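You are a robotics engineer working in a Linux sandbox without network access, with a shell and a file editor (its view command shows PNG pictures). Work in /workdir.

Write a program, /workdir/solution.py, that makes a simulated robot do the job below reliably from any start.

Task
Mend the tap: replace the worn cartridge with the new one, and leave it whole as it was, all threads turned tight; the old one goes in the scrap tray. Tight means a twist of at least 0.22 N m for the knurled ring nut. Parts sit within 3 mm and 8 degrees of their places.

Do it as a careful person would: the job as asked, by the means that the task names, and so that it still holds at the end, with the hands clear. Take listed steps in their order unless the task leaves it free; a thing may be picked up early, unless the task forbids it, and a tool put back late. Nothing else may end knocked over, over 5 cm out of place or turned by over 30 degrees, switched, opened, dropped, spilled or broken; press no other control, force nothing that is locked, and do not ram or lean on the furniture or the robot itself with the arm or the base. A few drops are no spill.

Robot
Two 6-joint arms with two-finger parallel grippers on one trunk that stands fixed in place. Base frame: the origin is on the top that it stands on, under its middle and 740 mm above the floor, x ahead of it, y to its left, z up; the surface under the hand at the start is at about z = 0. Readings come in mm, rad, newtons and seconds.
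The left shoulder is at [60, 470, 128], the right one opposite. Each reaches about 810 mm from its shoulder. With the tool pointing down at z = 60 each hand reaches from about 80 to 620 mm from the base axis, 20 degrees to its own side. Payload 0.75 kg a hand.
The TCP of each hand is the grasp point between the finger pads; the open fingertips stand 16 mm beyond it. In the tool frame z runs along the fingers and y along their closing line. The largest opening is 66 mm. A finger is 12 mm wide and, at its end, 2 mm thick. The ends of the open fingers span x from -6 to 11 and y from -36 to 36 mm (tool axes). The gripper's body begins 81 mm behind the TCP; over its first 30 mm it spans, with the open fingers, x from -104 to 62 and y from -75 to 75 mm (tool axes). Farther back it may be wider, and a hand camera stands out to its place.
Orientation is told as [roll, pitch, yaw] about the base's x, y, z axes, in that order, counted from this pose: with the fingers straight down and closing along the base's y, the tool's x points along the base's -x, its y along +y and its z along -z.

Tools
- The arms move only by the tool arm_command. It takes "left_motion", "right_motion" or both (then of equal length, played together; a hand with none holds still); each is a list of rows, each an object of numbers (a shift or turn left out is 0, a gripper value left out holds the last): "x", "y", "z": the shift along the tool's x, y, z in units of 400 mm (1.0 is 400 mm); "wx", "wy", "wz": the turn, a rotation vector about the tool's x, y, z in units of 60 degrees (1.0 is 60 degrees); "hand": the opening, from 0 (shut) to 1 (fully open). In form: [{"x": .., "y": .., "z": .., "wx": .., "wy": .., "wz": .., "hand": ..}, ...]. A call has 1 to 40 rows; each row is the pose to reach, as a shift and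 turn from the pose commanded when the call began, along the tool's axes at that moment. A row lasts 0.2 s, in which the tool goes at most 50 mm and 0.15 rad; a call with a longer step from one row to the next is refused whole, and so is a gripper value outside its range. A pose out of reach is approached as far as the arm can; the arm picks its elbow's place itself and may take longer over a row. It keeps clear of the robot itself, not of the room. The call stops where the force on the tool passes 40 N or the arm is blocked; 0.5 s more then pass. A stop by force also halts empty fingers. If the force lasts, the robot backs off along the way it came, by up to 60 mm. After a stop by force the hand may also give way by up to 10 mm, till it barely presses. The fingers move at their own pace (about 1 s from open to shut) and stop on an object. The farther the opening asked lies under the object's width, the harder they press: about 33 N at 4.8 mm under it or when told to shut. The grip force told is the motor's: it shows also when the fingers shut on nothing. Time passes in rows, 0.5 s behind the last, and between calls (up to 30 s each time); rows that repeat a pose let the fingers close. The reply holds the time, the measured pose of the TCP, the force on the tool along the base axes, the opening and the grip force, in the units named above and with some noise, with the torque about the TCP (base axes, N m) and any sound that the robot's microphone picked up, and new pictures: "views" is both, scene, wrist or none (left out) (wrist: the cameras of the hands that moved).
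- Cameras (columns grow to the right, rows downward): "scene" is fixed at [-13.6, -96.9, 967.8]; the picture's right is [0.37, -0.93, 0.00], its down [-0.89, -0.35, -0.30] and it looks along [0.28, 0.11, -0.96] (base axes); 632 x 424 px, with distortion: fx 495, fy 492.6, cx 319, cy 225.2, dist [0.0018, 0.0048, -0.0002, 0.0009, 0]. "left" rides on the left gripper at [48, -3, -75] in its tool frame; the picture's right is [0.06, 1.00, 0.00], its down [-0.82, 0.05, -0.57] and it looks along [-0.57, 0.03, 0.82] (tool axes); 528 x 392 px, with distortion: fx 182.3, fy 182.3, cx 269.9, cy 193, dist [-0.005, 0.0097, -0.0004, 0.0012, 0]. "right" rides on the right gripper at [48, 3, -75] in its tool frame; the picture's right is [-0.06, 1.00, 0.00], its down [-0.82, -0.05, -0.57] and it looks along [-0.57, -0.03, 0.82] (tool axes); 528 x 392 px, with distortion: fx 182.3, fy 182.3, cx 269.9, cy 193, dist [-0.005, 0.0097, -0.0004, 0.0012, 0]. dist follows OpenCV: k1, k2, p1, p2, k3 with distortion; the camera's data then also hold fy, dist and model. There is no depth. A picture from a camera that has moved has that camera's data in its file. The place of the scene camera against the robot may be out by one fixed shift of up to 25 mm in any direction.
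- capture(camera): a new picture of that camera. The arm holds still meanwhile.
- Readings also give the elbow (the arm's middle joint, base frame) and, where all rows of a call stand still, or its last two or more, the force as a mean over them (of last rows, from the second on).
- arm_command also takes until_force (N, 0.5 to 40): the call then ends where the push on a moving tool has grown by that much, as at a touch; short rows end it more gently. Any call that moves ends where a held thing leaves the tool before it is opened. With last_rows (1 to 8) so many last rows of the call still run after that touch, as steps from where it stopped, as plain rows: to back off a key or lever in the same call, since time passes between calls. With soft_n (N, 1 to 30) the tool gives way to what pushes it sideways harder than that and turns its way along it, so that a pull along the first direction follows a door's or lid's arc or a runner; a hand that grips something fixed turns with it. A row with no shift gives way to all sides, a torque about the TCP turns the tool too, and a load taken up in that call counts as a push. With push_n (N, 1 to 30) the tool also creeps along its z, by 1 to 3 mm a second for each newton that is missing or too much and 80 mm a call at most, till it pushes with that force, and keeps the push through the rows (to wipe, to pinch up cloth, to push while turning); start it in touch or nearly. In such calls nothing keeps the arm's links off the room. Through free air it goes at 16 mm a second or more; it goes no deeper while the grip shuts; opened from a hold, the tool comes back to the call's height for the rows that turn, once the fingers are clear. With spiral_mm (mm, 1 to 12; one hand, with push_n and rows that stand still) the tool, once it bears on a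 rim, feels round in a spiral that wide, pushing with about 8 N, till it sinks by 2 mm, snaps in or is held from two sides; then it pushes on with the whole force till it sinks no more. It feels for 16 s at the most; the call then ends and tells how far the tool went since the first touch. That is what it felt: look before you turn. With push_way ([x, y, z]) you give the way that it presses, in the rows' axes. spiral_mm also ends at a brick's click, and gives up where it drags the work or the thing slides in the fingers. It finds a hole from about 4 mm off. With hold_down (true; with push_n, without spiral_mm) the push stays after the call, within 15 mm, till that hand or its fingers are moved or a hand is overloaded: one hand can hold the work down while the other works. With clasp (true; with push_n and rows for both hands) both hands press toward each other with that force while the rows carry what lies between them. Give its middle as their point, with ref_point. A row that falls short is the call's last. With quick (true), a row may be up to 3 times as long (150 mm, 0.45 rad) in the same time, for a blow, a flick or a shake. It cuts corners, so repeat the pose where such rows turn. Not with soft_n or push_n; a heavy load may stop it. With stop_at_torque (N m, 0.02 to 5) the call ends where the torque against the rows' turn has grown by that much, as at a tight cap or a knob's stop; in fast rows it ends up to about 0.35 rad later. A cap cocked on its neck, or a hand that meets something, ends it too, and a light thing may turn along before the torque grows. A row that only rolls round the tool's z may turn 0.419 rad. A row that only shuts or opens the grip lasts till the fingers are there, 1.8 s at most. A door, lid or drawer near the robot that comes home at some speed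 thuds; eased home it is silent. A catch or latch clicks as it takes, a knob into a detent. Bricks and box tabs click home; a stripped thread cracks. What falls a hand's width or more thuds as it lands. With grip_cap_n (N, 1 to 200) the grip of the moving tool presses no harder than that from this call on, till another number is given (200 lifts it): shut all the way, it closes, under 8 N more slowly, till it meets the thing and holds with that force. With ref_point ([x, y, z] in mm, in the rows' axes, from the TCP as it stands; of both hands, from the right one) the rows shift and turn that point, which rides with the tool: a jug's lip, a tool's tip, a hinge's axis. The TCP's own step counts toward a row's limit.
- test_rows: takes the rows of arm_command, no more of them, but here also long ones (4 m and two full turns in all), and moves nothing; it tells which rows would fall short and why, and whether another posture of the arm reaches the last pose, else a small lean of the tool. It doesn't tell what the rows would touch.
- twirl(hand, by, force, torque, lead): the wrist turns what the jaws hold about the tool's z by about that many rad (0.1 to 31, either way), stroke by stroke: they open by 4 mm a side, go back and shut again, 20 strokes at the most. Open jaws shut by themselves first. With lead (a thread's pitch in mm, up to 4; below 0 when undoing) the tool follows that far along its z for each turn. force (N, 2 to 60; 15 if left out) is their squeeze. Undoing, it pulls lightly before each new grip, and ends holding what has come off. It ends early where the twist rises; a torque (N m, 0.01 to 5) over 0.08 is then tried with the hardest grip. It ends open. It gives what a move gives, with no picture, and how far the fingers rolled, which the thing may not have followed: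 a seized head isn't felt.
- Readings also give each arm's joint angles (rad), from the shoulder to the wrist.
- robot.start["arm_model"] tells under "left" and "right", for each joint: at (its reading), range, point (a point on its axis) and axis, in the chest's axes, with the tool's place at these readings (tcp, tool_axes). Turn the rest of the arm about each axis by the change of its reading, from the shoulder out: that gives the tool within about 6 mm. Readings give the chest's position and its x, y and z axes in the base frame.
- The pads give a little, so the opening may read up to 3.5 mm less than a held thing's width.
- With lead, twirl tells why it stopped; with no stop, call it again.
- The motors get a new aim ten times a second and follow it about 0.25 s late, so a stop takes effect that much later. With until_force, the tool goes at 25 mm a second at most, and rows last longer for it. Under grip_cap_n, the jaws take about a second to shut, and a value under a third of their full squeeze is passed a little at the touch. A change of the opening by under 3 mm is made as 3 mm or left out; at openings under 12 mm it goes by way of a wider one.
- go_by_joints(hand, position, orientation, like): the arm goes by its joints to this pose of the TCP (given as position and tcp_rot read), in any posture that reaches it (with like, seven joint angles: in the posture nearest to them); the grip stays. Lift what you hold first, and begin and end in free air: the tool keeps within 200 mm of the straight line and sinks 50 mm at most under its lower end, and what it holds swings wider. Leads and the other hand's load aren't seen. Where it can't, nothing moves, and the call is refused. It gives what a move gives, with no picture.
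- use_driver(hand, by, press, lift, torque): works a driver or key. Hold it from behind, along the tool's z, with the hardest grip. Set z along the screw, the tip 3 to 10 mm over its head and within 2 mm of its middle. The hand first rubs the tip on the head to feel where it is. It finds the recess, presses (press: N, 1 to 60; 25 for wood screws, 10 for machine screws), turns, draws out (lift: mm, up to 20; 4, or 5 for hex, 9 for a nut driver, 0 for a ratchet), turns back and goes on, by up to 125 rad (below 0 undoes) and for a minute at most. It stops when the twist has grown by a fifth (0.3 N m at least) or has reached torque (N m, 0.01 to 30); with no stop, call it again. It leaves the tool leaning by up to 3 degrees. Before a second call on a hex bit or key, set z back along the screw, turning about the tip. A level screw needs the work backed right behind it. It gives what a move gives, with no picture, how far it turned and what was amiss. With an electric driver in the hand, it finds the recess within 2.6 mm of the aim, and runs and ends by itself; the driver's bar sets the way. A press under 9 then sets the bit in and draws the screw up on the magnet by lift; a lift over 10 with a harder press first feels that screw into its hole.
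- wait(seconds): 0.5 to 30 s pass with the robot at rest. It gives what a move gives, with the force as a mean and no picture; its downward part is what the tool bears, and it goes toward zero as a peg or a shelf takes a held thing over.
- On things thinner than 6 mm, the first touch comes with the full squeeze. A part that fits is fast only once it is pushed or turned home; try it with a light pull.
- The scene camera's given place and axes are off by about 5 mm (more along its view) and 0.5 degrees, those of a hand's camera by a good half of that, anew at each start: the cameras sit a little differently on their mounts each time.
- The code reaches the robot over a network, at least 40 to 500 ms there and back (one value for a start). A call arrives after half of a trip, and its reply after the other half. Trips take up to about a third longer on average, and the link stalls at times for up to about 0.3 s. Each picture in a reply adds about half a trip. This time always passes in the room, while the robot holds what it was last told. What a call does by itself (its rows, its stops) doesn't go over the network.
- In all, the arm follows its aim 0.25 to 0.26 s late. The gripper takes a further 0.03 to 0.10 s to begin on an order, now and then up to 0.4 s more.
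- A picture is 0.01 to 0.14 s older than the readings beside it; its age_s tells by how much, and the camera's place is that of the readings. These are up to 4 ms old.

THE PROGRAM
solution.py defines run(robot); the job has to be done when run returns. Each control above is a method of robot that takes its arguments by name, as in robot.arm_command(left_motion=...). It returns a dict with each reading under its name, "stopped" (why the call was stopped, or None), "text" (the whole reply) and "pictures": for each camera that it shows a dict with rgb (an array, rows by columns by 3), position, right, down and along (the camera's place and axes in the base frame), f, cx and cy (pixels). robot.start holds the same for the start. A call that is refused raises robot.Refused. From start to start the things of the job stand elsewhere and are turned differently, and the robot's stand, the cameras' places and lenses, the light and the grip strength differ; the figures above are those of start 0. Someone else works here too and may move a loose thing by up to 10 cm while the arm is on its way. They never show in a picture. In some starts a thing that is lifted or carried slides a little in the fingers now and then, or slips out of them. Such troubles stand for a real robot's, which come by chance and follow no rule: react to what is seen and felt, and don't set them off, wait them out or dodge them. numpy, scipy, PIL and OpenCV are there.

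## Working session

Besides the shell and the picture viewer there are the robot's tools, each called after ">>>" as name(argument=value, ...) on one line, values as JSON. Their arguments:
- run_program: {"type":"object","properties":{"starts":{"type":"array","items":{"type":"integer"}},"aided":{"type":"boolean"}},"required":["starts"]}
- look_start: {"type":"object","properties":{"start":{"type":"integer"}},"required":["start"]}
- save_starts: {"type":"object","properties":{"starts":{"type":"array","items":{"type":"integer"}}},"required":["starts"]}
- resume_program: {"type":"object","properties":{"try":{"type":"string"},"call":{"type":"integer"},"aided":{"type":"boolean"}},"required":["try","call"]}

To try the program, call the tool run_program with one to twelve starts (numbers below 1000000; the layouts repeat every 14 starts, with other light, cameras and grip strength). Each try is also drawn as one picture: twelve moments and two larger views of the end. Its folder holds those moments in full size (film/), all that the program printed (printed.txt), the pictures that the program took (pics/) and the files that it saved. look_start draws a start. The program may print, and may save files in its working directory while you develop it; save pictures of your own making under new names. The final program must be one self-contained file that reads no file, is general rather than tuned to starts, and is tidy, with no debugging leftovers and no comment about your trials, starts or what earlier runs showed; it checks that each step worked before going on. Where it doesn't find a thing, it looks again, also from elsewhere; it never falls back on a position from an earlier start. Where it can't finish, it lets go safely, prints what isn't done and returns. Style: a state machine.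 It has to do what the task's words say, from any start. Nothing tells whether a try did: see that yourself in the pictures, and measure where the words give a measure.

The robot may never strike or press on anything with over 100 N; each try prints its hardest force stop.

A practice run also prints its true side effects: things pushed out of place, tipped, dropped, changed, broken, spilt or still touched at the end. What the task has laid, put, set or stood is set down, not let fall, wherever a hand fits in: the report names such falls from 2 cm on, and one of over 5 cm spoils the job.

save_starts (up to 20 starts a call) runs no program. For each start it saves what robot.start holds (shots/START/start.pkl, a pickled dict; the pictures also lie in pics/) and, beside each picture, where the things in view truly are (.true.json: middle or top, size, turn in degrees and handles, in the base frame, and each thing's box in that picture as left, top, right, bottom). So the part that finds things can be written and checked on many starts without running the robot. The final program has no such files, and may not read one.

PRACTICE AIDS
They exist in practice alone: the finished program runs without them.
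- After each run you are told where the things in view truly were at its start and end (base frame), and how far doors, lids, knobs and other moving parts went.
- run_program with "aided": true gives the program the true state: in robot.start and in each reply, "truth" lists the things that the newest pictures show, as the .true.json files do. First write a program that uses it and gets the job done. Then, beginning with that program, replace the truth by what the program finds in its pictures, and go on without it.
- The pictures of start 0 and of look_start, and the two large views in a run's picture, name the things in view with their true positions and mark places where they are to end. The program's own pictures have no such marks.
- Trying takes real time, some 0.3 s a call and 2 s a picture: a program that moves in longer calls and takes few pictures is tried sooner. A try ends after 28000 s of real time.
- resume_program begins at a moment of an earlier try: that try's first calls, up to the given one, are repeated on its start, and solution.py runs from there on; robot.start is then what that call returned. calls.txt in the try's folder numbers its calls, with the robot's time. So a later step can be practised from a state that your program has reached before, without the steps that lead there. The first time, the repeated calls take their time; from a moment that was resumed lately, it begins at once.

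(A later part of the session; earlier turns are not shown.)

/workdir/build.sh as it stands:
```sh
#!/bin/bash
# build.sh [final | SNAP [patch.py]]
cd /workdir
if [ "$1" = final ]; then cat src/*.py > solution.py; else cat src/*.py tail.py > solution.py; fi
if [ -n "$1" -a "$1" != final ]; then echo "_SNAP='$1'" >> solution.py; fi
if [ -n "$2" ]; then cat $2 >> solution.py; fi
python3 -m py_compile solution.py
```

View /workdir/v/a.png

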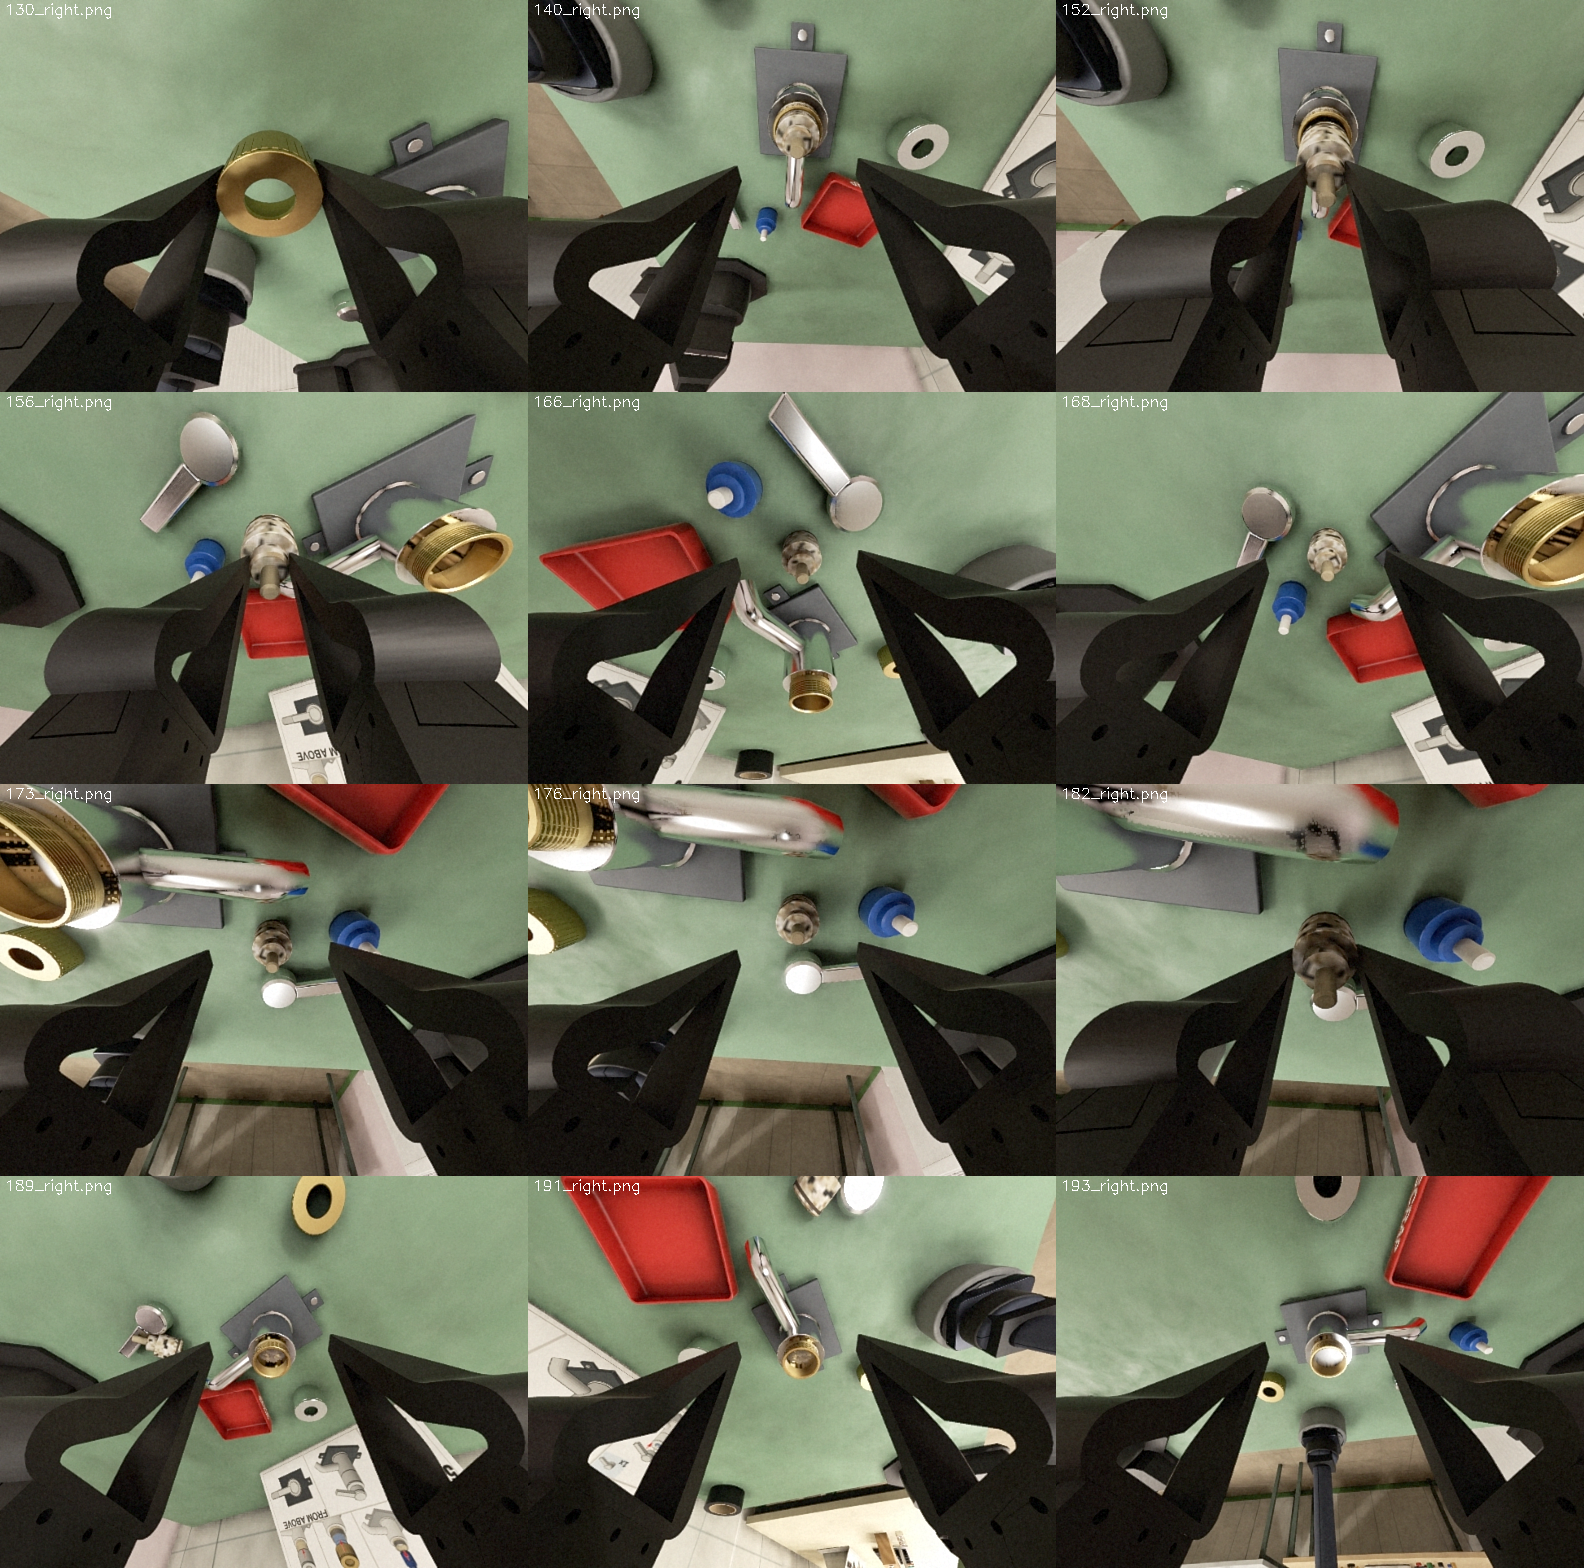

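```bash
cd /workdir && cat src/c_shapes.py src/d_sight.py
```

```text
# ---------------------------------------------------------------- the tap and its parts

def spots(radius, z, count):
    return ring(radius, z, count).points


class Shape:
    """A thing's edges, and the upright cylinders that fill it.  Its origin is the foot of its axis."""

    def __init__(self, edges, solids):
        self.edges, self.solids = edges, np.array(solids, float)

    def outline(self, eye, up):
        """The edges to look for, given the eye and the way up in the shape's own axes."""
        return self.edges

    def silhouette(self, eye, up):
        """The edges that have the thing on one side only, as if it were white."""
        edges = self.outline(eye, up)
        aside = np.cross(edges.tangents, edges.points - eye)
        aside *= 4 / (np.linalg.norm(aside, axis=1)[:, None] + 1e-9)
        left, right = (hidden(2 * (edges.points + way * aside) - eye, eye, self.solids) for way in (-1, 1))
        return Edges(edges.points, edges.tangents, np.where(right[:, None], 1, -1) * np.array(BRIGHTER))[left != right]


def wall_line(solid, angle):
    _, _, radius, bottom, top = solid
    foot = radius * along(angle)
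    return line(foot + bottom * UP, foot + top * UP, int((top - bottom) / 3), span=(0.15, 0.85))


class Part(Shape):
    """A loose part.  face are points of its upper side that show its colour, around are points just beside it.
    On the tap its foot is guided from the height entry down to its seat.  Over its foot, the TCP is at the height
    grip when it is held, and the fingertips at ledge when they press it home."""

    def __init__(self, name, shape, colour, face, around, entry, seat, grip, ledge, flank=None):
        super().__init__(shape.edges, shape.solids)
        self.flank = flank
        self.name, self.colour, self.face, self.around = name, colour, face, around
        self.entry, self.seat, self.grip, self.ledge = entry, seat, grip, ledge
        self.radius, self.height = self.solids[0, 2], self.solids[:, 4].max()
        self.middle = self.solids[0, 4] / 2 * UP
        self.has_handle, self.squat = bool(self.solids[:, 0].any()), bool(self.height < 2 * self.radius)
        self.speckled = colour is BROWN
        self.core = np.concatenate([spots(0.7 * self.radius, share * self.solids[0, 4], 8) for share in (0.25, 0.75)])
        self.shell = np.concatenate([spots(radius, z, 16 if radius > 10 else 4) + (x, y, 0)
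                                     for x, y, radius, *ends in self.solids for z in ends])

    def outline(self, eye, up):
        """The sides of a matt part stand out from the background.  Chrome mirrors the table, so of a part that is
        on its side only the flank shows: the quarter of its wall that mirrors the room, and the handle's edge."""
        if self.flank is None:
            return sum((wall_line(solid, heading(eye) + side * np.arccos(solid[2] / norm(eye[:2])))
                        for solid in self.solids if norm(eye[:2]) > 1.3 * solid[2] for side in (-1, 1)), self.edges)
        if abs(up[2]) > 0.5:
            return self.edges
        middle, points = heading(along(heading(eye)) + along(heading(up))), self.flank.points
        on_handle = points[:, 0] > self.radius + 1
        lit = np.where(on_handle, points[:, 1] * up[1] > 0, points @ along(middle) > 0.7 * self.radius)
        return sum((wall_line(self.solids[0], middle + side * 48 * DEG) for side in (-1, 1)), self.flank[lit])

    def width_in(self, grasp):
        """The part's width between the fingers, for its pose in the tool."""
        if self.has_handle and inverse(grasp)[0, 3] > 40:
            return float(np.abs(grasp[1, 1:3]) @ (17.5, 6.5))
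        return self.height if abs(grasp[1, 2]) > 0.7 else 2 * self.radius

    def resting(self, rotation):
        """The pose in which the part, turned like this, rests on the table with its middle over the origin."""
        x, y, _ = rotation @ self.middle
        return pose((-x, -y, -(self.shell @ rotation[2]).min()), rotation)

    def rests(self, tumbled):
        """The ways in which the part may lie on the table, each as its poses and by how many degrees it may be
        tilted from them.  One that has tumbled may be on its head or its side, or propped up by something."""

        def round_about(*tilts, step=6, droop=0.0):
            alike = not self.has_handle and tilts[0] % 180 == 0
            yaws = [0.0] if alike else np.arange(0, 360, step) * DEG
            rests = [self.resting(turn((0, droop * DEG, 0)) @ turn((tilt * DEG, 0, 0))) for tilt in tilts]
            return [upright((0, 0, 0), yaw) @ rest for rest in rests for yaw in yaws]

        standing, inverted = round_about(0), round_about(180)
        if not tumbled:
            return [(standing, 0.7)]
        if self.has_handle:
            sides = [(round_about(tilt, step=4, droop=8), 2) for tilt in (90, -90)]
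            propped = [(round_about(*(tilt + steps(50, 25)), step=8), 6) for tilt in (0, 180)]
            return [(standing, 0.7), (inverted, 0.7)] + sides + propped
        propped = round_about(12, 30, 50, 70, 110, 130, 150, 168, step=18)
        return [(standing, 0.7), (round_about(90), 2), (propped, 6)] + [(inverted, 0.7)] * self.squat


class Plate(Shape):
    """The tap's foot plate with its two tabs.  The spout, which points along x, is among its solids."""

    def __init__(self):
        pieces = [line(np.r_[side * np.array(a), z], np.r_[side * np.array(b), z], count, GREENER, span=span)
                  for a, b, z, count, span in (((-60, 50), (60, 50), 8, 30, (0.04, 0.96)),
                                               ((60, 50), (60, 14), 8, 10, (0.08, 0.95)),
                                               ((60, -14), (60, -50), 8, 10, (0.05, 0.92)),
                                               ((63, 12), (82, 12), 4, 4, (0.1, 0.85)),
                                               ((82, 12), (82, -12), 4, 6, (0.15, 0.85)),
                                               ((82, -12), (63, -12), 4, 4, (0.15, 0.9)))
                  for side in (-1, 1)]
        spout = [(x, 0, 13, 45, 78) for x in range(30, 110, 10)] + [(110, 0, 14, 35, 72)]
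        super().__init__(sum(pieces[1:], pieces[0]), [(0, 0, 31, 9, 13)] + spout)

    def outline(self, eye, up):
        """Where a side of the plate faces the eye, its lower edge borders on the table."""
        edges = self.edges[:]
        edges.points = edges.points.copy()
        edges.points[((eye - edges.points) * np.cross(UP, edges.tangents)).sum(1) > 0, 2] = 0.3
        return edges


def bar_edges(*corners):
    """The two long edges of a bar's face, and its end."""
    return line(*corners[:2], 20) + line(*corners[1:3], 6, span=(0.2, 0.8)) + line(*corners[2:], 20)


PLATE = Plate()
BODY = Shape(ring(27.65, 78) + ring(20.6, 96.5), [(0, 0, 28, 8, 78), (0, 0, 20.6, 78, 96.5)])
NECK_TOP = 96.5
CARTRIDGE = Shape(ring(17.0, 32.4) + ring(11.2, 41.9, 32) + ring(4.85, 61, 16) + ring(17.2, 0.3, 36),
                  [(0, 0, 17.5, 0, 32.4), (0, 0, 11.2, 32.4, 41.9), (0, 0, 5, 41.9, 61)])


def tap_parts():
    """The worn and the new cartridge, the ring nut, the shroud and the lever."""
    cartridge = dict(shape=CARTRIDGE, face=np.r_[spots(14, 32, 10), spots(8, 42, 6)], around=spots(27, 24, 16),
                     entry=NECK_TOP, seat=78, grip=37, ledge=42)
    nut = Shape(ring(24.2, 28) + ring(12.5, 28, 24) + ring(24.75, 0) + ring(21, 0), [(0, 0, 25, 0, 28)])
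    shroud = Shape(ring(27.9, 42) + ring(12.8, 42, 24) + ring(26.2, 0), [(0, 0, 28.5, 0, 42)])
    lever = Shape(ring(17.95, 25) + ring(20.95, 21.8) + ring(20.9, 0) + ring(5.5, 0, 16) +
                  bar_edges((24, 9.1, 17), (84.5, 8.4, 22), (84.5, -8.4, 22), (24, -9.1, 17)),
                  [(0, 0, 21, 0, 22), (0, 0, 18, 22, 25)] + [(x, 0, 8.5, 16, 22.5) for x in range(28, 80, 8)])
    lever_flank = ring(20.9, 0, 60) + ring(21, 16, 60) + ring(20.7, 22.7, 60)
    for y in (-8.7, 8.7):
        lever_flank += bar_edges((21, y, 16), (84, y, 16), (84, y, 23), (21, y, 23))
    return (Part("worn cartridge", colour=BROWN, **cartridge),
            Part("new cartridge", colour=BLUE, **cartridge),
            Part("ring nut", nut, BRASS, spots(18.5, 28, 16), spots(33, 22, 16),
                 entry=NECK_TOP, seat=86, grip=19, ledge=28),
            Part("shroud", shroud, CHROME, np.r_[spots(17, 42, 8), spots(23, 42, 12)], spots(35, 42, 16),
                 entry=114, seat=78, grip=28, ledge=42, flank=ring(27.9, 42, 80) + ring(28.2, 0, 80)),
            Part("lever", lever, CHROME, np.r_[spots(6, 25, 5), spots(14, 25, 11)], spots(27, 22, 16),
                 entry=140, seat=124, grip=19, ledge=25, flank=lever_flank))


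# ---------------------------------------------------------------- seeing things

def peaks(scores, count, spacing):
    """The cells with the highest scores in an array, no two of them closer than so many cells."""
    scores, tops = scores.copy(), []
    for _ in range(count):
        tops.append(np.unravel_index(scores.argmax(), scores.shape))
        scores[tuple(slice(max(k - spacing, 0), k + spacing + 1) for k in tops[-1])] = 0
    return tops


class View:
    """A picture taken from a known place.  screens are the (shape, pose) of things that may hide others."""

    def __init__(self, picture, place, tool=None, gap=OPEN):
        self.picture, self.place, self.tool, self.gap = picture, place, tool, gap
        self.screens, self.silhouettes = [], False

    def without(self, *shapes):
        """The same view, in which these shapes are not taken to hide anything."""
        view = copy.copy(self)
        view.screens = [screen for screen in self.screens if screen[0] not in shapes]
        return view

    def in_white(self, colour):
        """The same view, in which what has a colour is white, and only silhouettes count as edges."""
        view = copy.copy(self)
        view.picture, view.silhouettes = copy.copy(self.picture), True
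        view.picture.trace(np.dstack([40 * likeness(self.picture.tones, colour)] * 3))
        return view

    def beyond_screens(self):
        """The same view, in which the edges of the known things are not heeded."""
        view = copy.copy(self)
        view.picture = copy.copy(self.picture)
        view.picture.heed = np.ones(self.picture.rgb.shape[:2], np.float32)
        for shape, frame in self.screens:
            edges = self.edges(alone(shape), frame)
            ends = [self.pixels(carry(frame, edges.points + way * edges.tangents)) for way in (-3, 3)]
            cv2.polylines(view.picture.heed, list(np.int32(np.round(np.stack(ends, 1)))), False, 0, 4)
        return view

    def pixels(self, points):
        return self.picture.project(carry(inverse(self.place), points))

    def shows(self, points, screens=()):
        """Which points are in the picture with nothing known in front of them."""
        flat = np.reshape(points, (-1, 3))
        pixels = self.pixels(flat)
        out = self.picture.holds(pixels) & ((flat - self.place[:3, 3]) @ self.place[:3, 2] > 10)
        if self.tool is not None:
            out &= ~behind_fingers(self.picture, inverse(self.tool) @ self.place, self.gap, pixels)
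        for shape, frame in self.screens + list(screens):
            back = inverse(frame)
            out &= ~hidden(carry(back, flat), carry(back, self.place[:3, 3]), shape.solids)
        return out.reshape(np.shape(points)[:-1])

    def colour(self, points, *colours):
        tones = sample(self.picture.tones, self.pixels(points))
        return np.max([likeness(tones, colour) for colour in colours], 0)

    def share(self, points, *colours):
        """The share of the visible points, along the last axis, that have such a colour; less if few are visible."""
        visible = self.shows(points)
        return (self.colour(points, *colours) * visible).sum(-1) / np.maximum(visible.sum(-1), 0.6 * visible.shape[-1])

    def looks_like(self, part, points):
        """How well points match a part's colour, 0 to 1.  Glare may bleach brass, so there it counts half."""
        own = self.share(points, part.colour)
        return (own + self.share(points, BRASS, GLARE)) / 2 if part.colour is BRASS else own

    def edges(self, pieces, frame):
        """The visible edges of a thing made of (shape, pose in the thing), each labelled with its piece's number."""
        placed, found = [(shape, frame @ at) for shape, at in pieces], []
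        for number, (shape, at) in enumerate(pieces):
            eye = carry(inverse(frame @ at), self.place[:3, 3])
            edges = (shape.silhouette if self.silhouettes else shape.outline)(eye, (frame @ at)[2, :3])
            found.append(Edges(carry(at, edges.points), edges.tangents @ at[:3, :3].T, edges.change, number))
        edges = sum(found[1:], found[0])
        return edges[self.shows(carry(frame, edges.points), placed)]

    def fit(self, pieces, guess, pivot, spread, reaches=(3, 2, 1.5)):
        return fit_in([self], pieces, guess, pivot, spread, reaches)

    def merits(self, pieces, guess, frames, half, thinning=1):
        """How well a thing's edges match at each of many poses near the guess."""
        edges = self.edges(pieces, guess)[::thinning]
        if len(edges) < 8:
            return np.zeros(len(frames))
        return merits(self.picture, edges, inverse(self.place) @ np.asarray(frames), half)

    def best_of(self, pieces, guess, frames, half=1.0):
        values = self.merits(pieces, guess, frames, half)
        return frames[values.argmax()] if values.any() else guess


def views_of(part, views):
    """The views in which a part is fitted.  Speckles make edges everywhere, so then the silhouette is fitted too."""
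    views = [view.without(part) for view in views]
    return views + [view.in_white(part.colour) for view in views if part.speckled]


def fit_in(views, pieces, guess, pivot, spread, reaches=(3, 2, 1.5)):
    """Fits a thing that may be off its guessed pose by spread: mm along and degrees about the pivot's axes.  It is
    the fit in the first view; each further one has its say, but may be a little out of place."""

    def laid_over(number, view):
        before, after = inverse(view.place) @ pivot, inverse(pivot) @ guess

        def frame_of(x):
            slip = x[4 + 2 * number:6 + 2 * number] * (number > 0)
            return pose(np.r_[slip, 0]) @ before @ nudge(x[:6]) @ after

        return Fit(view.picture, frame_of, lambda frame: view.edges(pieces, view.place @ frame))

    fits = [laid_over(*each) for each in enumerate(views)]
    fit_edges(fits, np.r_[np.array(spread) * np.repeat([1, DEG], 3), [0.7, 0.7] * (len(views) - 1)], reaches)
    fits[0].pose, fits[0].score = views[0].place @ fits[0].frame, np.mean([fit.support() for fit in fits])
    return fits[0]


def hunt(views, part, guesses, shifts, spread, count):
    """The fits of a part from so many promising starts: some guessed poses, each tried with many shifts."""
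    hopes, starts = [], []
    for guess in guesses:
        frames = shifted(guess, shifts)
        values = sum(view.merits(alone(part), guess, frames, 1.5, 2) for view in views)
        hopes += [(values[k], frames[k]) for k in np.argsort(-values)[:3 * count]]
    for _, frame in sorted(hopes, key=lambda hope: -hope[0])[:20 * count]:
        if len(starts) < count and all(apart(frame, start) > 3.5 for start in starts):
            starts.append(frame)
    fits = [fit_in(views, alone(part), start, upright(carry(start, part.middle)), spread) for start in starts]
    return [weigh(views, part, fit) for fit in fits]


def weigh(views, part, fit):
    """Lowers the score of a fit where the part's colour is lacking."""
    face, core = carry(fit.pose, part.face), carry(fit.pose, part.core)
    shares = [max(view.looks_like(part, face), view.looks_like(part, core)) for view in views]
    fit.score *= min(1, 0.1 + 1.4 * np.mean(shares))
    return fit


def best(fits):
    return max(fits, key=lambda fit: fit.score, default=None)


def alone(shape):
    return [(shape, np.eye(4))]


CELL = 3.0
TABLE_CELLS = grid(np.arange(-60, 700, CELL), np.arange(-600, 600, CELL), [0.0]).reshape(254, 400, 3)


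def box_template(length, width, yaw, band):
    """Two kernels that average over a band just inside, and just outside, a rectangle's border."""
    offsets = steps(np.hypot(length, width) / 2 + band + CELL, CELL)
    x, y, _ = (grid(offsets, offsets, [0.0]) @ turn(yaw * UP)).T.reshape(3, len(offsets), -1)
    beyond = np.maximum(np.abs(x) - length / 2, np.abs(y) - width / 2)
    bands = (beyond < -1) & (beyond > -band), (beyond > 1) & (beyond < band)
    return [np.float32(cells / cells.sum()) for cells in bands]


def find_boxes(view, length, width, z, colour, count):
    """The likeliest places of a coloured rectangle on the table, as (score, pose)."""
    points = TABLE_CELLS + z * UP
    visible = view.shows(points)
    inside, outside = (np.float32(np.where(visible, view.colour(points, each), 0.3)) for each in (colour, TABLE))
    yaws = np.arange(0, np.pi, 5 * DEG)
    scores = np.array([cv2.filter2D(inside, -1, inner) * cv2.filter2D(outside, -1, outer)
                       for inner, outer in (box_template(length, width, yaw, 11) for yaw in yaws)])
    score, yaw = scores.max(0), yaws[scores.argmax(0)]
    return [(float(score[cell]), upright(TABLE_CELLS[cell], yaw[cell])) for cell in peaks(score, count, 15)]


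def find_leaflet(view):
    """Points along the lower edge of the leaflet, from which it leans back."""
    light = view.shows(TABLE_CELLS) & (view.colour(TABLE_CELLS, PAPER) > 0.5)
    labels, _ = ndimage.label(ndimage.binary_closing(ndimage.binary_opening(light, iterations=2), iterations=5))
    sizes = np.r_[0, np.bincount(labels.ravel())[1:]]
    if sizes.max() * CELL ** 2 < 100 ** 2:
        return []
    hull = cv2.convexHull(cv2.findNonZero(np.uint8(labels == sizes.argmax())))
    sheet = cv2.fillConvexPoly(np.zeros(light.shape, np.uint8), hull, 1)
    edge = TABLE_CELLS[sheet.argmax(0), np.arange(sheet.shape[1])][sheet.any(0)]
    return edge[np.linspace(0, len(edge) - 1, 24).astype(int)]


def cells_near(point, reach):
    return np.linalg.norm((TABLE_CELLS - point)[..., :2], axis=-1) < reach


def likely_places(view, part, cells):
    """The places, among some cells of the table, where something of the part's size and colour stands out."""
    cells = cells.copy()
    cells[cells] = view.colour(TABLE_CELLS[cells][:, None] + part.face[::3], TABLE, RED).mean(-1) < 0.8
    feet, scores = TABLE_CELLS[cells][:, None], np.zeros(cells.shape)
    slopes = np.hypot(*np.gradient(view.picture.smooth.mean(-1))) * view.picture.heed
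    rims = feet + 0.8 * part.around * [1, 1, 0] + part.around * UP
    busy = (sample(cv2.GaussianBlur(np.tanh(slopes / 6), (0, 0), 3), view.pixels(rims)) * view.shows(rims)).mean(-1)
    free = view.share(feet + part.around, TABLE, RED)
    scores[cells] = view.looks_like(part, feet + part.face) * np.minimum(busy / 0.4, 1) * (0.3 + 0.7 * free)
    scores = ndimage.gaussian_filter(scores, 1)
    return [TABLE_CELLS[cell] for cell in peaks(scores, 4, 6) if scores[cell] > 0.1]


def changed_places(before, after, cells, near):
    """The places, among some cells of the table, where something has turned up between two views of one camera.
    The nearer to a point, the likelier."""
    points = TABLE_CELLS + 16 * UP
    old, new = (sample(view.picture.tones, after.pixels(points)) for view in (before, after))
    change = np.clip((np.abs(new - old) / [0.06, 0.15, 0.35]).max(-1) - 0.6, 0, 1) * (1 - likeness(new, TABLE))
    scores = ndimage.gaussian_filter(change * before.shows(points) * after.shows(points), 4) * cells
    scores *= (scores > 0.1) * np.exp(-np.linalg.norm((TABLE_CELLS - near)[..., :2], axis=-1) / 150)
    return [TABLE_CELLS[cell] for cell in peaks(scores, 2, 20) if scores[cell] > 0.01]


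def fit_about(views, part, guesses, wobble):
    """The fit of a part that lies about at one of some poses, from which it may be tilted by some degrees.  The
    less it rests squarely on the table, the less it is believed."""
    for shifts, count in ((grid(steps(10, 2), steps(10, 2), [0.0, 7.0][:1 + (wobble > 1)]), 3),
                          (grid(steps(4, 1), steps(4, 1), steps(6, 3)), 8)):
        fits = hunt(views, part, guesses, shifts, [3, 3, 2, wobble, wobble, 5], count)
        for fit in fits:
            fit.score *= 1 - 0.02 * wobble - 0.03 * np.clip(abs(carry(fit.pose, part.shell)[:, 2].min()) - 4, 0, 6)
        guesses = [best(fits).pose]
    return best(fits)


def find_part(views, part, cells, tumbled):
    """The best fit of a part on some cells of the table, upright unless it has tumbled; None if there is none."""
    places = likely_places(views[0].without(part).beyond_screens(), part, cells)
    views = [view.beyond_screens() for view in views_of(part, views)]
    ways = part.rests(tumbled)
    return best(fit_about(views, part, pose(place) @ rests, wobble) for place in places for rests, wobble in ways)


def find_again(view, part, frame):
    """The fit of a part near the pose at which it was last seen."""
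    views = [each.beyond_screens() for each in views_of(part, [view])]
    return fit_about(views, part, [frame], 0.7 if lean_of(frame) < 5 * DEG else 3)


def find_held(view, part, guess):
    """The fit of the part between the fingers, which may have slid and swung from its guessed pose in the tool."""
    views, spread, middle = views_of(part, [view]), [3, 0.7, 3, 0.7, 5, 5], carry(guess, part.middle)

    def swung(angle):
        return view.tool @ pose(middle, turn((0, angle, 0))) @ pose(-middle) @ guess

    fit = fit_in(views, alone(part), view.tool @ guess, view.tool, spread)
    for angles, play in ((steps(18, 3), 10), (steps(177, 6), 24)):
        shifts = grid(steps(play, 1.5), [0], steps(play, 1.5)) @ view.tool[:3, :3].T
        other = best(hunt(views, part, [swung(angle * DEG) for angle in angles], shifts, spread, 6))
        fit = other if other.score > fit.score + 0.002 * play else fit
        if fit.score > 0.5:
            break
    return fit


def fit_hanging(views, part, seat):
    """The fit of a part that has fallen on the tap and hangs there tilted or, if it has a handle, turned."""
    if part.has_handle:
        play, turns = 2.5, steps(180, 6)[:, None] * UP
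    else:
        play, turns = 15, [tilt * along(way) for tilt in range(0, 181, 12)
                           for way in np.linspace(0, 2 * np.pi, int(30 * np.sin(tilt * DEG)) + 1, endpoint=False)]
    guesses = [seat @ pose(part.middle, turn(each * DEG)) @ pose(-part.middle) for each in turns]
    shifts = grid(steps(play, 3), steps(play, 3), np.arange(0, 33, 4.0))
    return best(hunt(views, part, guesses, shifts, [3, 3, 3, 5, 5, 5], 25))


def fit_seated(views, part, seat):
    """The fit of a part that is straight on the tap, at its seat or over it."""
    guess = views[0].best_of(alone(part), seat, shifted(seat, np.arange(-2, 22, 1.0)[:, None] * UP))
    return weigh(views, part, fit_in(views, alone(part), guess, guess, [0.4, 0.4, 3, 0.5, 0.5, 8]))


def find_on_tap(views, part, seat):
    """The fit of the tap's topmost part, with how far it rises over its seat and whether it is crooked; None if it
    isn't there.  It takes more than one view to tell how a crooked part hangs."""
    several, views = len(views) > 1, views_of(part, views)
    fit, crooked = fit_seated(views, part, seat), False
    if several:
        other = fit_hanging(views, part, seat)
        off = inverse(seat) @ other.pose
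        askew = off[2, 2] < np.cos(7 * DEG) or norm(off[:2, 3]) > 5 or part.has_handle and off[0, 0] < np.cos(10 * DEG)
        if other.score > fit.score + 0.12:
            fit, crooked = other, askew
    fit.rise, fit.crooked = float(carry(inverse(seat), fit.pose[:3, 3])[2]), crooked
    return fit


def find_tray(*views):
    """The pose of the red tray in the view that shows it best; None if none does."""
    score, frame = max((find_boxes(view, 130, 110, 26, RED, 1)[0] for view in views), key=lambda box: box[0])
    return frame if score > 0.25 else None


def tap_pieces(stack):
    """The tap with the parts that are on it, for fitting.  Piece 0 is the plate."""
    return [(PLATE, np.eye(4)), (BODY, np.eye(4))] + [(part, upright(part.seat * UP)) for part in stack]


def fit_tap(view, stack, tap):
    """The fit of the tap in a hand camera's picture, near a pose; None if it isn't clearly there."""
    view, pieces = view.without(PLATE, BODY, *stack), tap_pieces(stack)
    fit = view.fit(pieces, tap, view.tool, [1, 1, 1, 0.25, 0.25, 0.6])
    if fit.share(0) < 0.85:
        guess = view.best_of(pieces, tap, shifted(tap, grid(steps(14, 2), steps(14, 2), steps(12, 4))), 1.5)
        fit = best([fit, view.fit(pieces, guess, view.tool, [3, 3, 3, 1, 1, 1.5], (5, 3, 2, 1.5))])
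    return fit if fit.share(0) > 0.6 and fit.count(0) > 20 else None


def fit_tap_afresh(view, stack):
    """The fit of the tap in a hand camera's picture, wherever it stands; None if it isn't clearly there."""
    pieces = tap_pieces(stack)
    for _, box in find_boxes(view, 120, 100, 8, SLATE, 3):
        fits = []
        for quarter in range(4):
            guess = box @ upright((0, 0, 0), quarter * np.pi / 2)
            guess = view.fit(pieces[:1], guess, guess, [8, 8, 15, 2, 2, 6], (8, 5, 3, 2)).pose
            leans = [guess @ nudge(np.r_[0, 0, 0, lean, 0]) for lean in grid(steps(7, 0.5), steps(7, 0.5)) * DEG]
            guess = view.best_of(pieces[2:], guess, leans)
            fits.append(view.fit(pieces, guess, guess, [4, 4, 8, 2, 2, 2], (4, 3, 2, 1.5)))
        fit = max(fits, key=lambda each: each.good.sum() * each.share())
        if fit.share(0) > 0.7 and fit.count(0) > 45 and fit.share(len(pieces) - 1) > 0.5:
            return fit
    return None
```

```bash
cd /workdir && cat tail.py; cat snap.py; cat ch.sh; cat fd.sh; sed -n 1,60p chaos.py; cat drop.py | head -50
```

```text
# ==== dev tail
import pickle as _pk, time as _tm, traceback as _tb, sys as _sys
np.set_printoptions(precision=1, suppress=True, linewidth=220)
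_LOG=[];_N=[0];_TRUTH={};_DBG=open('debug.txt','w')
def dbg(*a): _print(*a,file=_DBG,flush=True)
_print=print
def print(*a,**k):
    if str(a[0]).startswith('Setback') and _sys.exc_info()[0] and not issubclass(_sys.exc_info()[0],Trouble):
        _print('Error',[f.name for f in _tb.extract_tb(_sys.exc_info()[2])][1:],repr(_sys.exc_info()[1])[:200]);dbg(_tb.format_exc())
    if 'Traceback' in str(a[0]) or 'Error' in str(a[0]) or 'Trouble' in str(a[0]) or 'cpu' in str(a[0]) or str(a[0])[:1].isalpha() and len(str(a[0]))<300: _print(*a,**k)
    if 'file' not in k: dbg('=====',*a)
class _Proxy:
    def __init__(s,r): s.r=r;s.start=r.start;s.Refused=r.Refused;_LOG.append(('start',None,r.start))
    def __getattr__(s,name):
        def f(**k):
            _N[0]+=1
            try: rep=getattr(s.r,name)(**k)
            except s.r.Refused as e:
                dbg(_N[0],'REFUSED',e);_LOG.append((name,k,str(e)));raise
            _LOG.append((name,k,rep))
            for t in rep.get('truth') or []:
                if 'centre' in t:_TRUTH[t['name']]=t
            fr=_sys._getframe(2);who=[]
            while fr and fr.f_code.co_name!='run': who.append(fr.f_code.co_name);fr=fr.f_back
            who='<'.join(w for w in who if w not in('send','follow'))
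            if name=='arm_command':
                h='left' if 'left_motion' in k else 'right';row=k[h+'_motion'][-1];arm=[a for a in _JOB[0].arms if a.side==h][0]
                p=np.array(rep[h+'_position']);old=arm.link.readings;arm.link.readings={**old,**rep};T=arm.tool;ld=''
                tap=_JOB[0].bench.tap
                if tap is not None and norm(T[:2,3]-tap[:2,3])<25:
                    X=inverse(tap)@(T@arm.grasp if arm.part else T);ld=f"{'part' if arm.part else 'tcp'}@tap {X[:3,3]} {X[:2,2]/DEG}"
                arm.link.readings=old
                extra=[l for l in rep['text'].split('\n') if not l.startswith(('left','right','chest','t:'))]
                dbg(_N[0],rep['t'],who,h[0],len(k[h+'_motion']),np.array([row['x'],row['y'],row['z']])*400,round(row['wz']*60),{a:b for a,b in k.items() if 'motion' not in a and a not in('views','push_way')} or '','|',T[:3,3],round(yaw_of_hand(T)/DEG),ld,'F',np.array(rep[h+'_contact_force']),'Tz',rep[h+'_wrist_torque'][2],'gap',rep[h+'_finger_gap'],(rep['stopped'] or '').replace('the force on the tool changed by as much as was asked','FORCE')[:150],' '.join(extra)[:300])
            else: dbg(_N[0],name,k,who)
            if 0: dbg('      truth',[(t['name'][:9],t['centre'],t['yaw'],t['tilt']) for t in rep['truth'] if 'centre' in t and 'leaf' not in t['name'] and 'tray' not in t['name']])
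            return rep
        return f
_JOB=[None];_SNAP=None
def _patch(job): pass
def _true(p):
    t=p and next((t for k,t in _TRUTH.items() if p[0].split()[0 if 'cart' in p[0] else -1] in k),None);return ('TRUE',t['centre'],t['tilt']) if t else ''
def _wrap_fit(obj,name):
    old=getattr(obj,name) if obj else globals()[name]
    def f(*a,**k):
        r=old(*a,**k);view=[x for x in a if isinstance(x,(View,list))][0];nv=len(view) if isinstance(view,list) else 1;view=view[0] if isinstance(view,list) else view;part=[x.name for x in a if isinstance(x,Part)]
        if r is None: dbg('      ',name,part,'None');return r
        rel=inverse(view.tool)@r.pose if name=='find_held' else r.pose
        dbg('      ',name,part,rel[:3,3],'axis',(rel[:3,2]*100).round(),f'{nv}v','yaw',round(heading(rel[:3,0])/DEG,1),'share',[round(r.share(l),2) for l in sorted(set(r.edges.label))],len(r.edges),'rise',round(getattr(r,'rise',0),2),'score',round(float(getattr(r,'score',0)),2),_true(part))
        _FITS.append((_N[0],name,r.edges.points,r.frame,r.good));return r
    setattr(obj,name,f) if obj else globals().__setitem__(name,f)
_FITS=[]
for _o,_n in((None,'find_held'),(None,'find_part'),(None,'find_again'),(None,'fit_tap_afresh'),(None,'fit_tap'),(None,'find_on_tap')):_wrap_fit(_o,_n)
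_cp=changed_places
def changed_places(*a):
    r=_cp(*a);dbg('       find_changed',r);return r
def run(robot):
    t0=_tm.process_time()
    try:
        proxy=_Proxy(robot)
        if _SNAP:
            class U(_pk.Unpickler):
                def persistent_load(s,k): return proxy if k=='robot' else globals()[k]
            job,state,_N[0]=U(open(f'/workdir/snaps/{_SNAP}.pkl','rb')).load();_JOB[0]=job
            for old,new in zip(job.bench.parts,tap_parts()): old.__dict__.update(new.__dict__)
            fresh=Job(type('R',(),dict(start=job.link.first))) if hasattr(job.link,'first') else None
            if fresh:
                for a,b in [(job,fresh),(job.bench,fresh.bench),(job.link,fresh.link)]+list(zip(job.arms,fresh.arms)):
                    for k,v in b.__dict__.items(): a.__dict__.setdefault(k,v)
            for x,y,r,top in job.bench.fixtures:
                if r==12 and top==40: job.bench.open&=(TABLE_CELLS[...,0]<x-10)|(np.abs(TABLE_CELLS[...,1]-y)>12)
            job.survey=getattr(job,state)
            _patch(job)
        else: _JOB[0]=Job(proxy);_JOB[0].link.first=robot.start;_patch(_JOB[0])
        _JOB[0].run()
    except Exception:
        print('Error',_JOB[0] and _JOB[0].part and _JOB[0].part.name,[f.name for f in _tb.extract_tb(_sys.exc_info()[2])][2:],_tb.format_exc().split('\n')[-2]);dbg(_tb.format_exc())
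    finally:
        _pk.dump((_LOG,_FITS),open('log.pkl','wb'));print('cpu',round(_tm.process_time()-t0))
"snap.py RUN CALL [STATE]: pickles the job of a run at the state that began after that call (numbers as in debug.txt)"
import sys,pickle,os
from replay import *
run,call=sys.argv[1],int(sys.argv[2]);want=sys.argv[3] if len(sys.argv)>3 else None
d='/workdir/runs/'+run;code=open(d+'/solution.py').read();G={'__name__':'x'}
os.chdir('/tmp');exec(compile(code,'sol','exec'),G);r=Fake(d);old=G['dbg']
class P(pickle.Pickler):
    def persistent_id(s,o):
        if isinstance(o,G['_Proxy']): return 'robot'
        if isinstance(o,type) and G.get(o.__name__) is o: return o.__name__
        if isinstance(o,G['Shape']): return next((k for k,v in G.items() if v is o),None)
def hook(*a,**k):
    w=str(a[0]).split()
    if len(w)>2 and w[1]=='s' and G['_N'][0]>=call and want in(None,w[2]):
        [G['_JOB'][0].__dict__.pop(k,None) for k in('deliver','choose','survey')];name=f"{run}_{G['_N'][0]}";P(open(f'/workdir/snaps/{name}.pkl','wb')).dump((G['_JOB'][0],w[2],G['_N'][0]))
        print('snap',name,a[0]);os._exit(0)
G['print']=hook;sys.stdout.reconfigure(line_buffering=True)
G['run'](r)
#!/bin/bash
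# ch.sh SNAP "settings"
(echo "$2"; cat chaos.py) > p.py; ./build.sh "$1" p.py
#!/bin/bash
# fd.sh RUN PATTERN [n]: states and fits only
n=$(grep -n "$2" runs/$1/debug.txt | head -1 | cut -d: -f1); sed -n "$n,\$p" runs/$1/debug.txt | grep "=====\|find_\|limit\|blocked" | grep -v " choose \| deliver " | head -${3:-30} | sed -E 's/ +/ /g; s/===== //; s/rise 0 //; s/share \[[^]]*\] //; s/ cartridge//; s/yaw [-0-9.]* //' | cut -c1-${4:-170}
# dev: lets parts fall now and then during the real job.  SEED, DROPS = the deliveries at which it does; AWAY = share of drops in transit
def _patch(job):
    rng=np.random.default_rng([SEED,int(abs(job.link.readings['left_position'][0])*10)]);bench=job.bench;real=job.deliver;S=dict(n=-1,last=None,had=set())
    def deliver():
        p,arm=job.part,job.arm;dbg("   find_ deliver",(arm.grasp[:3,2]*100).round());key=(p.name.split()[0],bench.worn in job.done)
        if key in S['had'] or -arm.grasp[2,2]<0.97 or f'{key[0]}{int(key[1])}' not in DROPS.split() or arm is not job.main: return real()
        S['had'].add(key);away=rng.uniform()<globals().get('AWAY',0)
        for k in range(500):
            off=rng.uniform(*((25,130) if away else OFF))*along(rng.uniform(0,6.3));lean=rng.uniform(*LEAN)*DEG
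            tool=pose(off)@bench.mounting(arm,bench.top()+10,bench.hand_yaw)
            tool=moved(tool,np.r_[0,0,0,lean*along(rng.uniform(0,6.3))])
            low=rng.uniform(25,bench.top()+16) if away else bench.top()+rng.uniform(10,16)
            tool=pose((low-carry(tool@arm.grasp,p.shell)[:,2].min())*UP)@tool
            if bench.best_pose(arm,[tool],[0],np.r_[hand_points(),carry(arm.grasp,p.shell)],least=9) is not None and tool[0,3]>110 and bench.route(arm,tool) is not None: break
        job.travel(tool)
        arm.open(min(66,arm.width+8));arm.send([np.zeros(6)]*6);arm.send([np.zeros(6)],0);arm.part=p
        print(f'Dropped {p.name} off {norm(off):.0f} lean {lean/DEG:.0f} from {low:.0f}');return job.recover
    job.deliver=deliver
# dev: lets each part fall once, then lets the job stand it up again.  MODE 'lean' or 'tap'
def _patch(job):
    rng=np.random.default_rng(SEED);bench=job.bench;todo=[p for n in PARTS.split() for p in bench.parts if p.name.split()[0]==n]
    real_choose,real_deliver=job.choose,job.deliver;S=dict(dropped=False,t=0,tries=0)
    def true(p): 
        t=next((t for k,t in _TRUTH.items() if p.name.split()[0 if 'cart' in p.name else -1] in k),None);return t and (t['centre'],t['tilt'])
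    def nxt(how):
        p=todo.pop(0);print(f'Result {p.name} {how} after {job.link.readings["t"]-S["t"]:.0f} s, true {true(p)}');S.update(dropped=False,tries=0)
    def choose():
        if not todo: return None
        p=job.part=todo[0]
        if S['dropped']:
            S['tries']+=1
            if S.get('up') and p in bench.loose and bench.loose[p][2,2]>0.9 : nxt('STANDS');return choose()
            if S['tries']>9:
                if p in bench.stack: return None
                nxt('FAILED');todo[:]=[q for q in todo if q is not p];return choose()
        if p in bench.stack: return job.unscrew if p is bench.nut else job.take_off
        return job.fetch if p in bench.loose else job.search
    def deliver():
        p,arm=job.part,job.arm
        if S['dropped']:
            S['up']=-arm.grasp[2,2]>0.97;dbg('   true',true(p));return job.park
        S.update(dropped=True,up=False,t=job.link.readings['t'])
        if MODE=='tap':
            off=rng.uniform(*OFF)*along(rng.uniform(0,6.3));job.travel(pose(off)@bench.mounting(arm,bench.top()+rng.uniform(12,22),job.bench.hand_yaw))
            part=arm.part;arm.open(arm.width+6);arm.send([np.zeros(6)]*5);arm.send([np.zeros(6)],0);arm.part=part
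            print(f'Dropped {p.name} off {off}');return job.recover
        spot=bench.free_spots([arm],np.array([300,-200*np.sign(-arm.chain.shoulder[1]),0.]))[0]
        for k in range(300):
            lean=rng.uniform(*LEAN)*DEG;h=rng.uniform(*HEIGHT)
            tool=hand_down(spot+h*UP,rng.uniform(-3,3))@nudge(np.r_[0,0,0,lean*along(rng.uniform(0,6.3))])
            if over_table(tool)>0 and bench.best_pose(arm,[tool],[0],hand_points(),least=15) is not None: break
        job.travel(tool);job.last_place=spot;arm.open();arm.send([np.zeros(6)]*8);arm.go(pose(40*UP)@arm.tool)
        print(f'Dropped {p.name} lean {lean/DEG:.0f} h {h:.0f} at {spot}');return job.choose
    job.choose,job.deliver=choose,deliver;job.survey=choose
```

```bash
cd /workdir && ./build.sh && tail -3 solution.py | cut -c1-150
```

```text
        print('Error',_JOB[0] and _JOB[0].part and _JOB[0].part.name,[f.name for f in _tb.extract_tb(_sys.exc_info()[2])][2:],_tb.format_exc().split('
    finally:
        _pk.dump((_LOG,_FITS),open('log.pkl','wb'));print('cpu',round(_tm.process_time()-t0))
```

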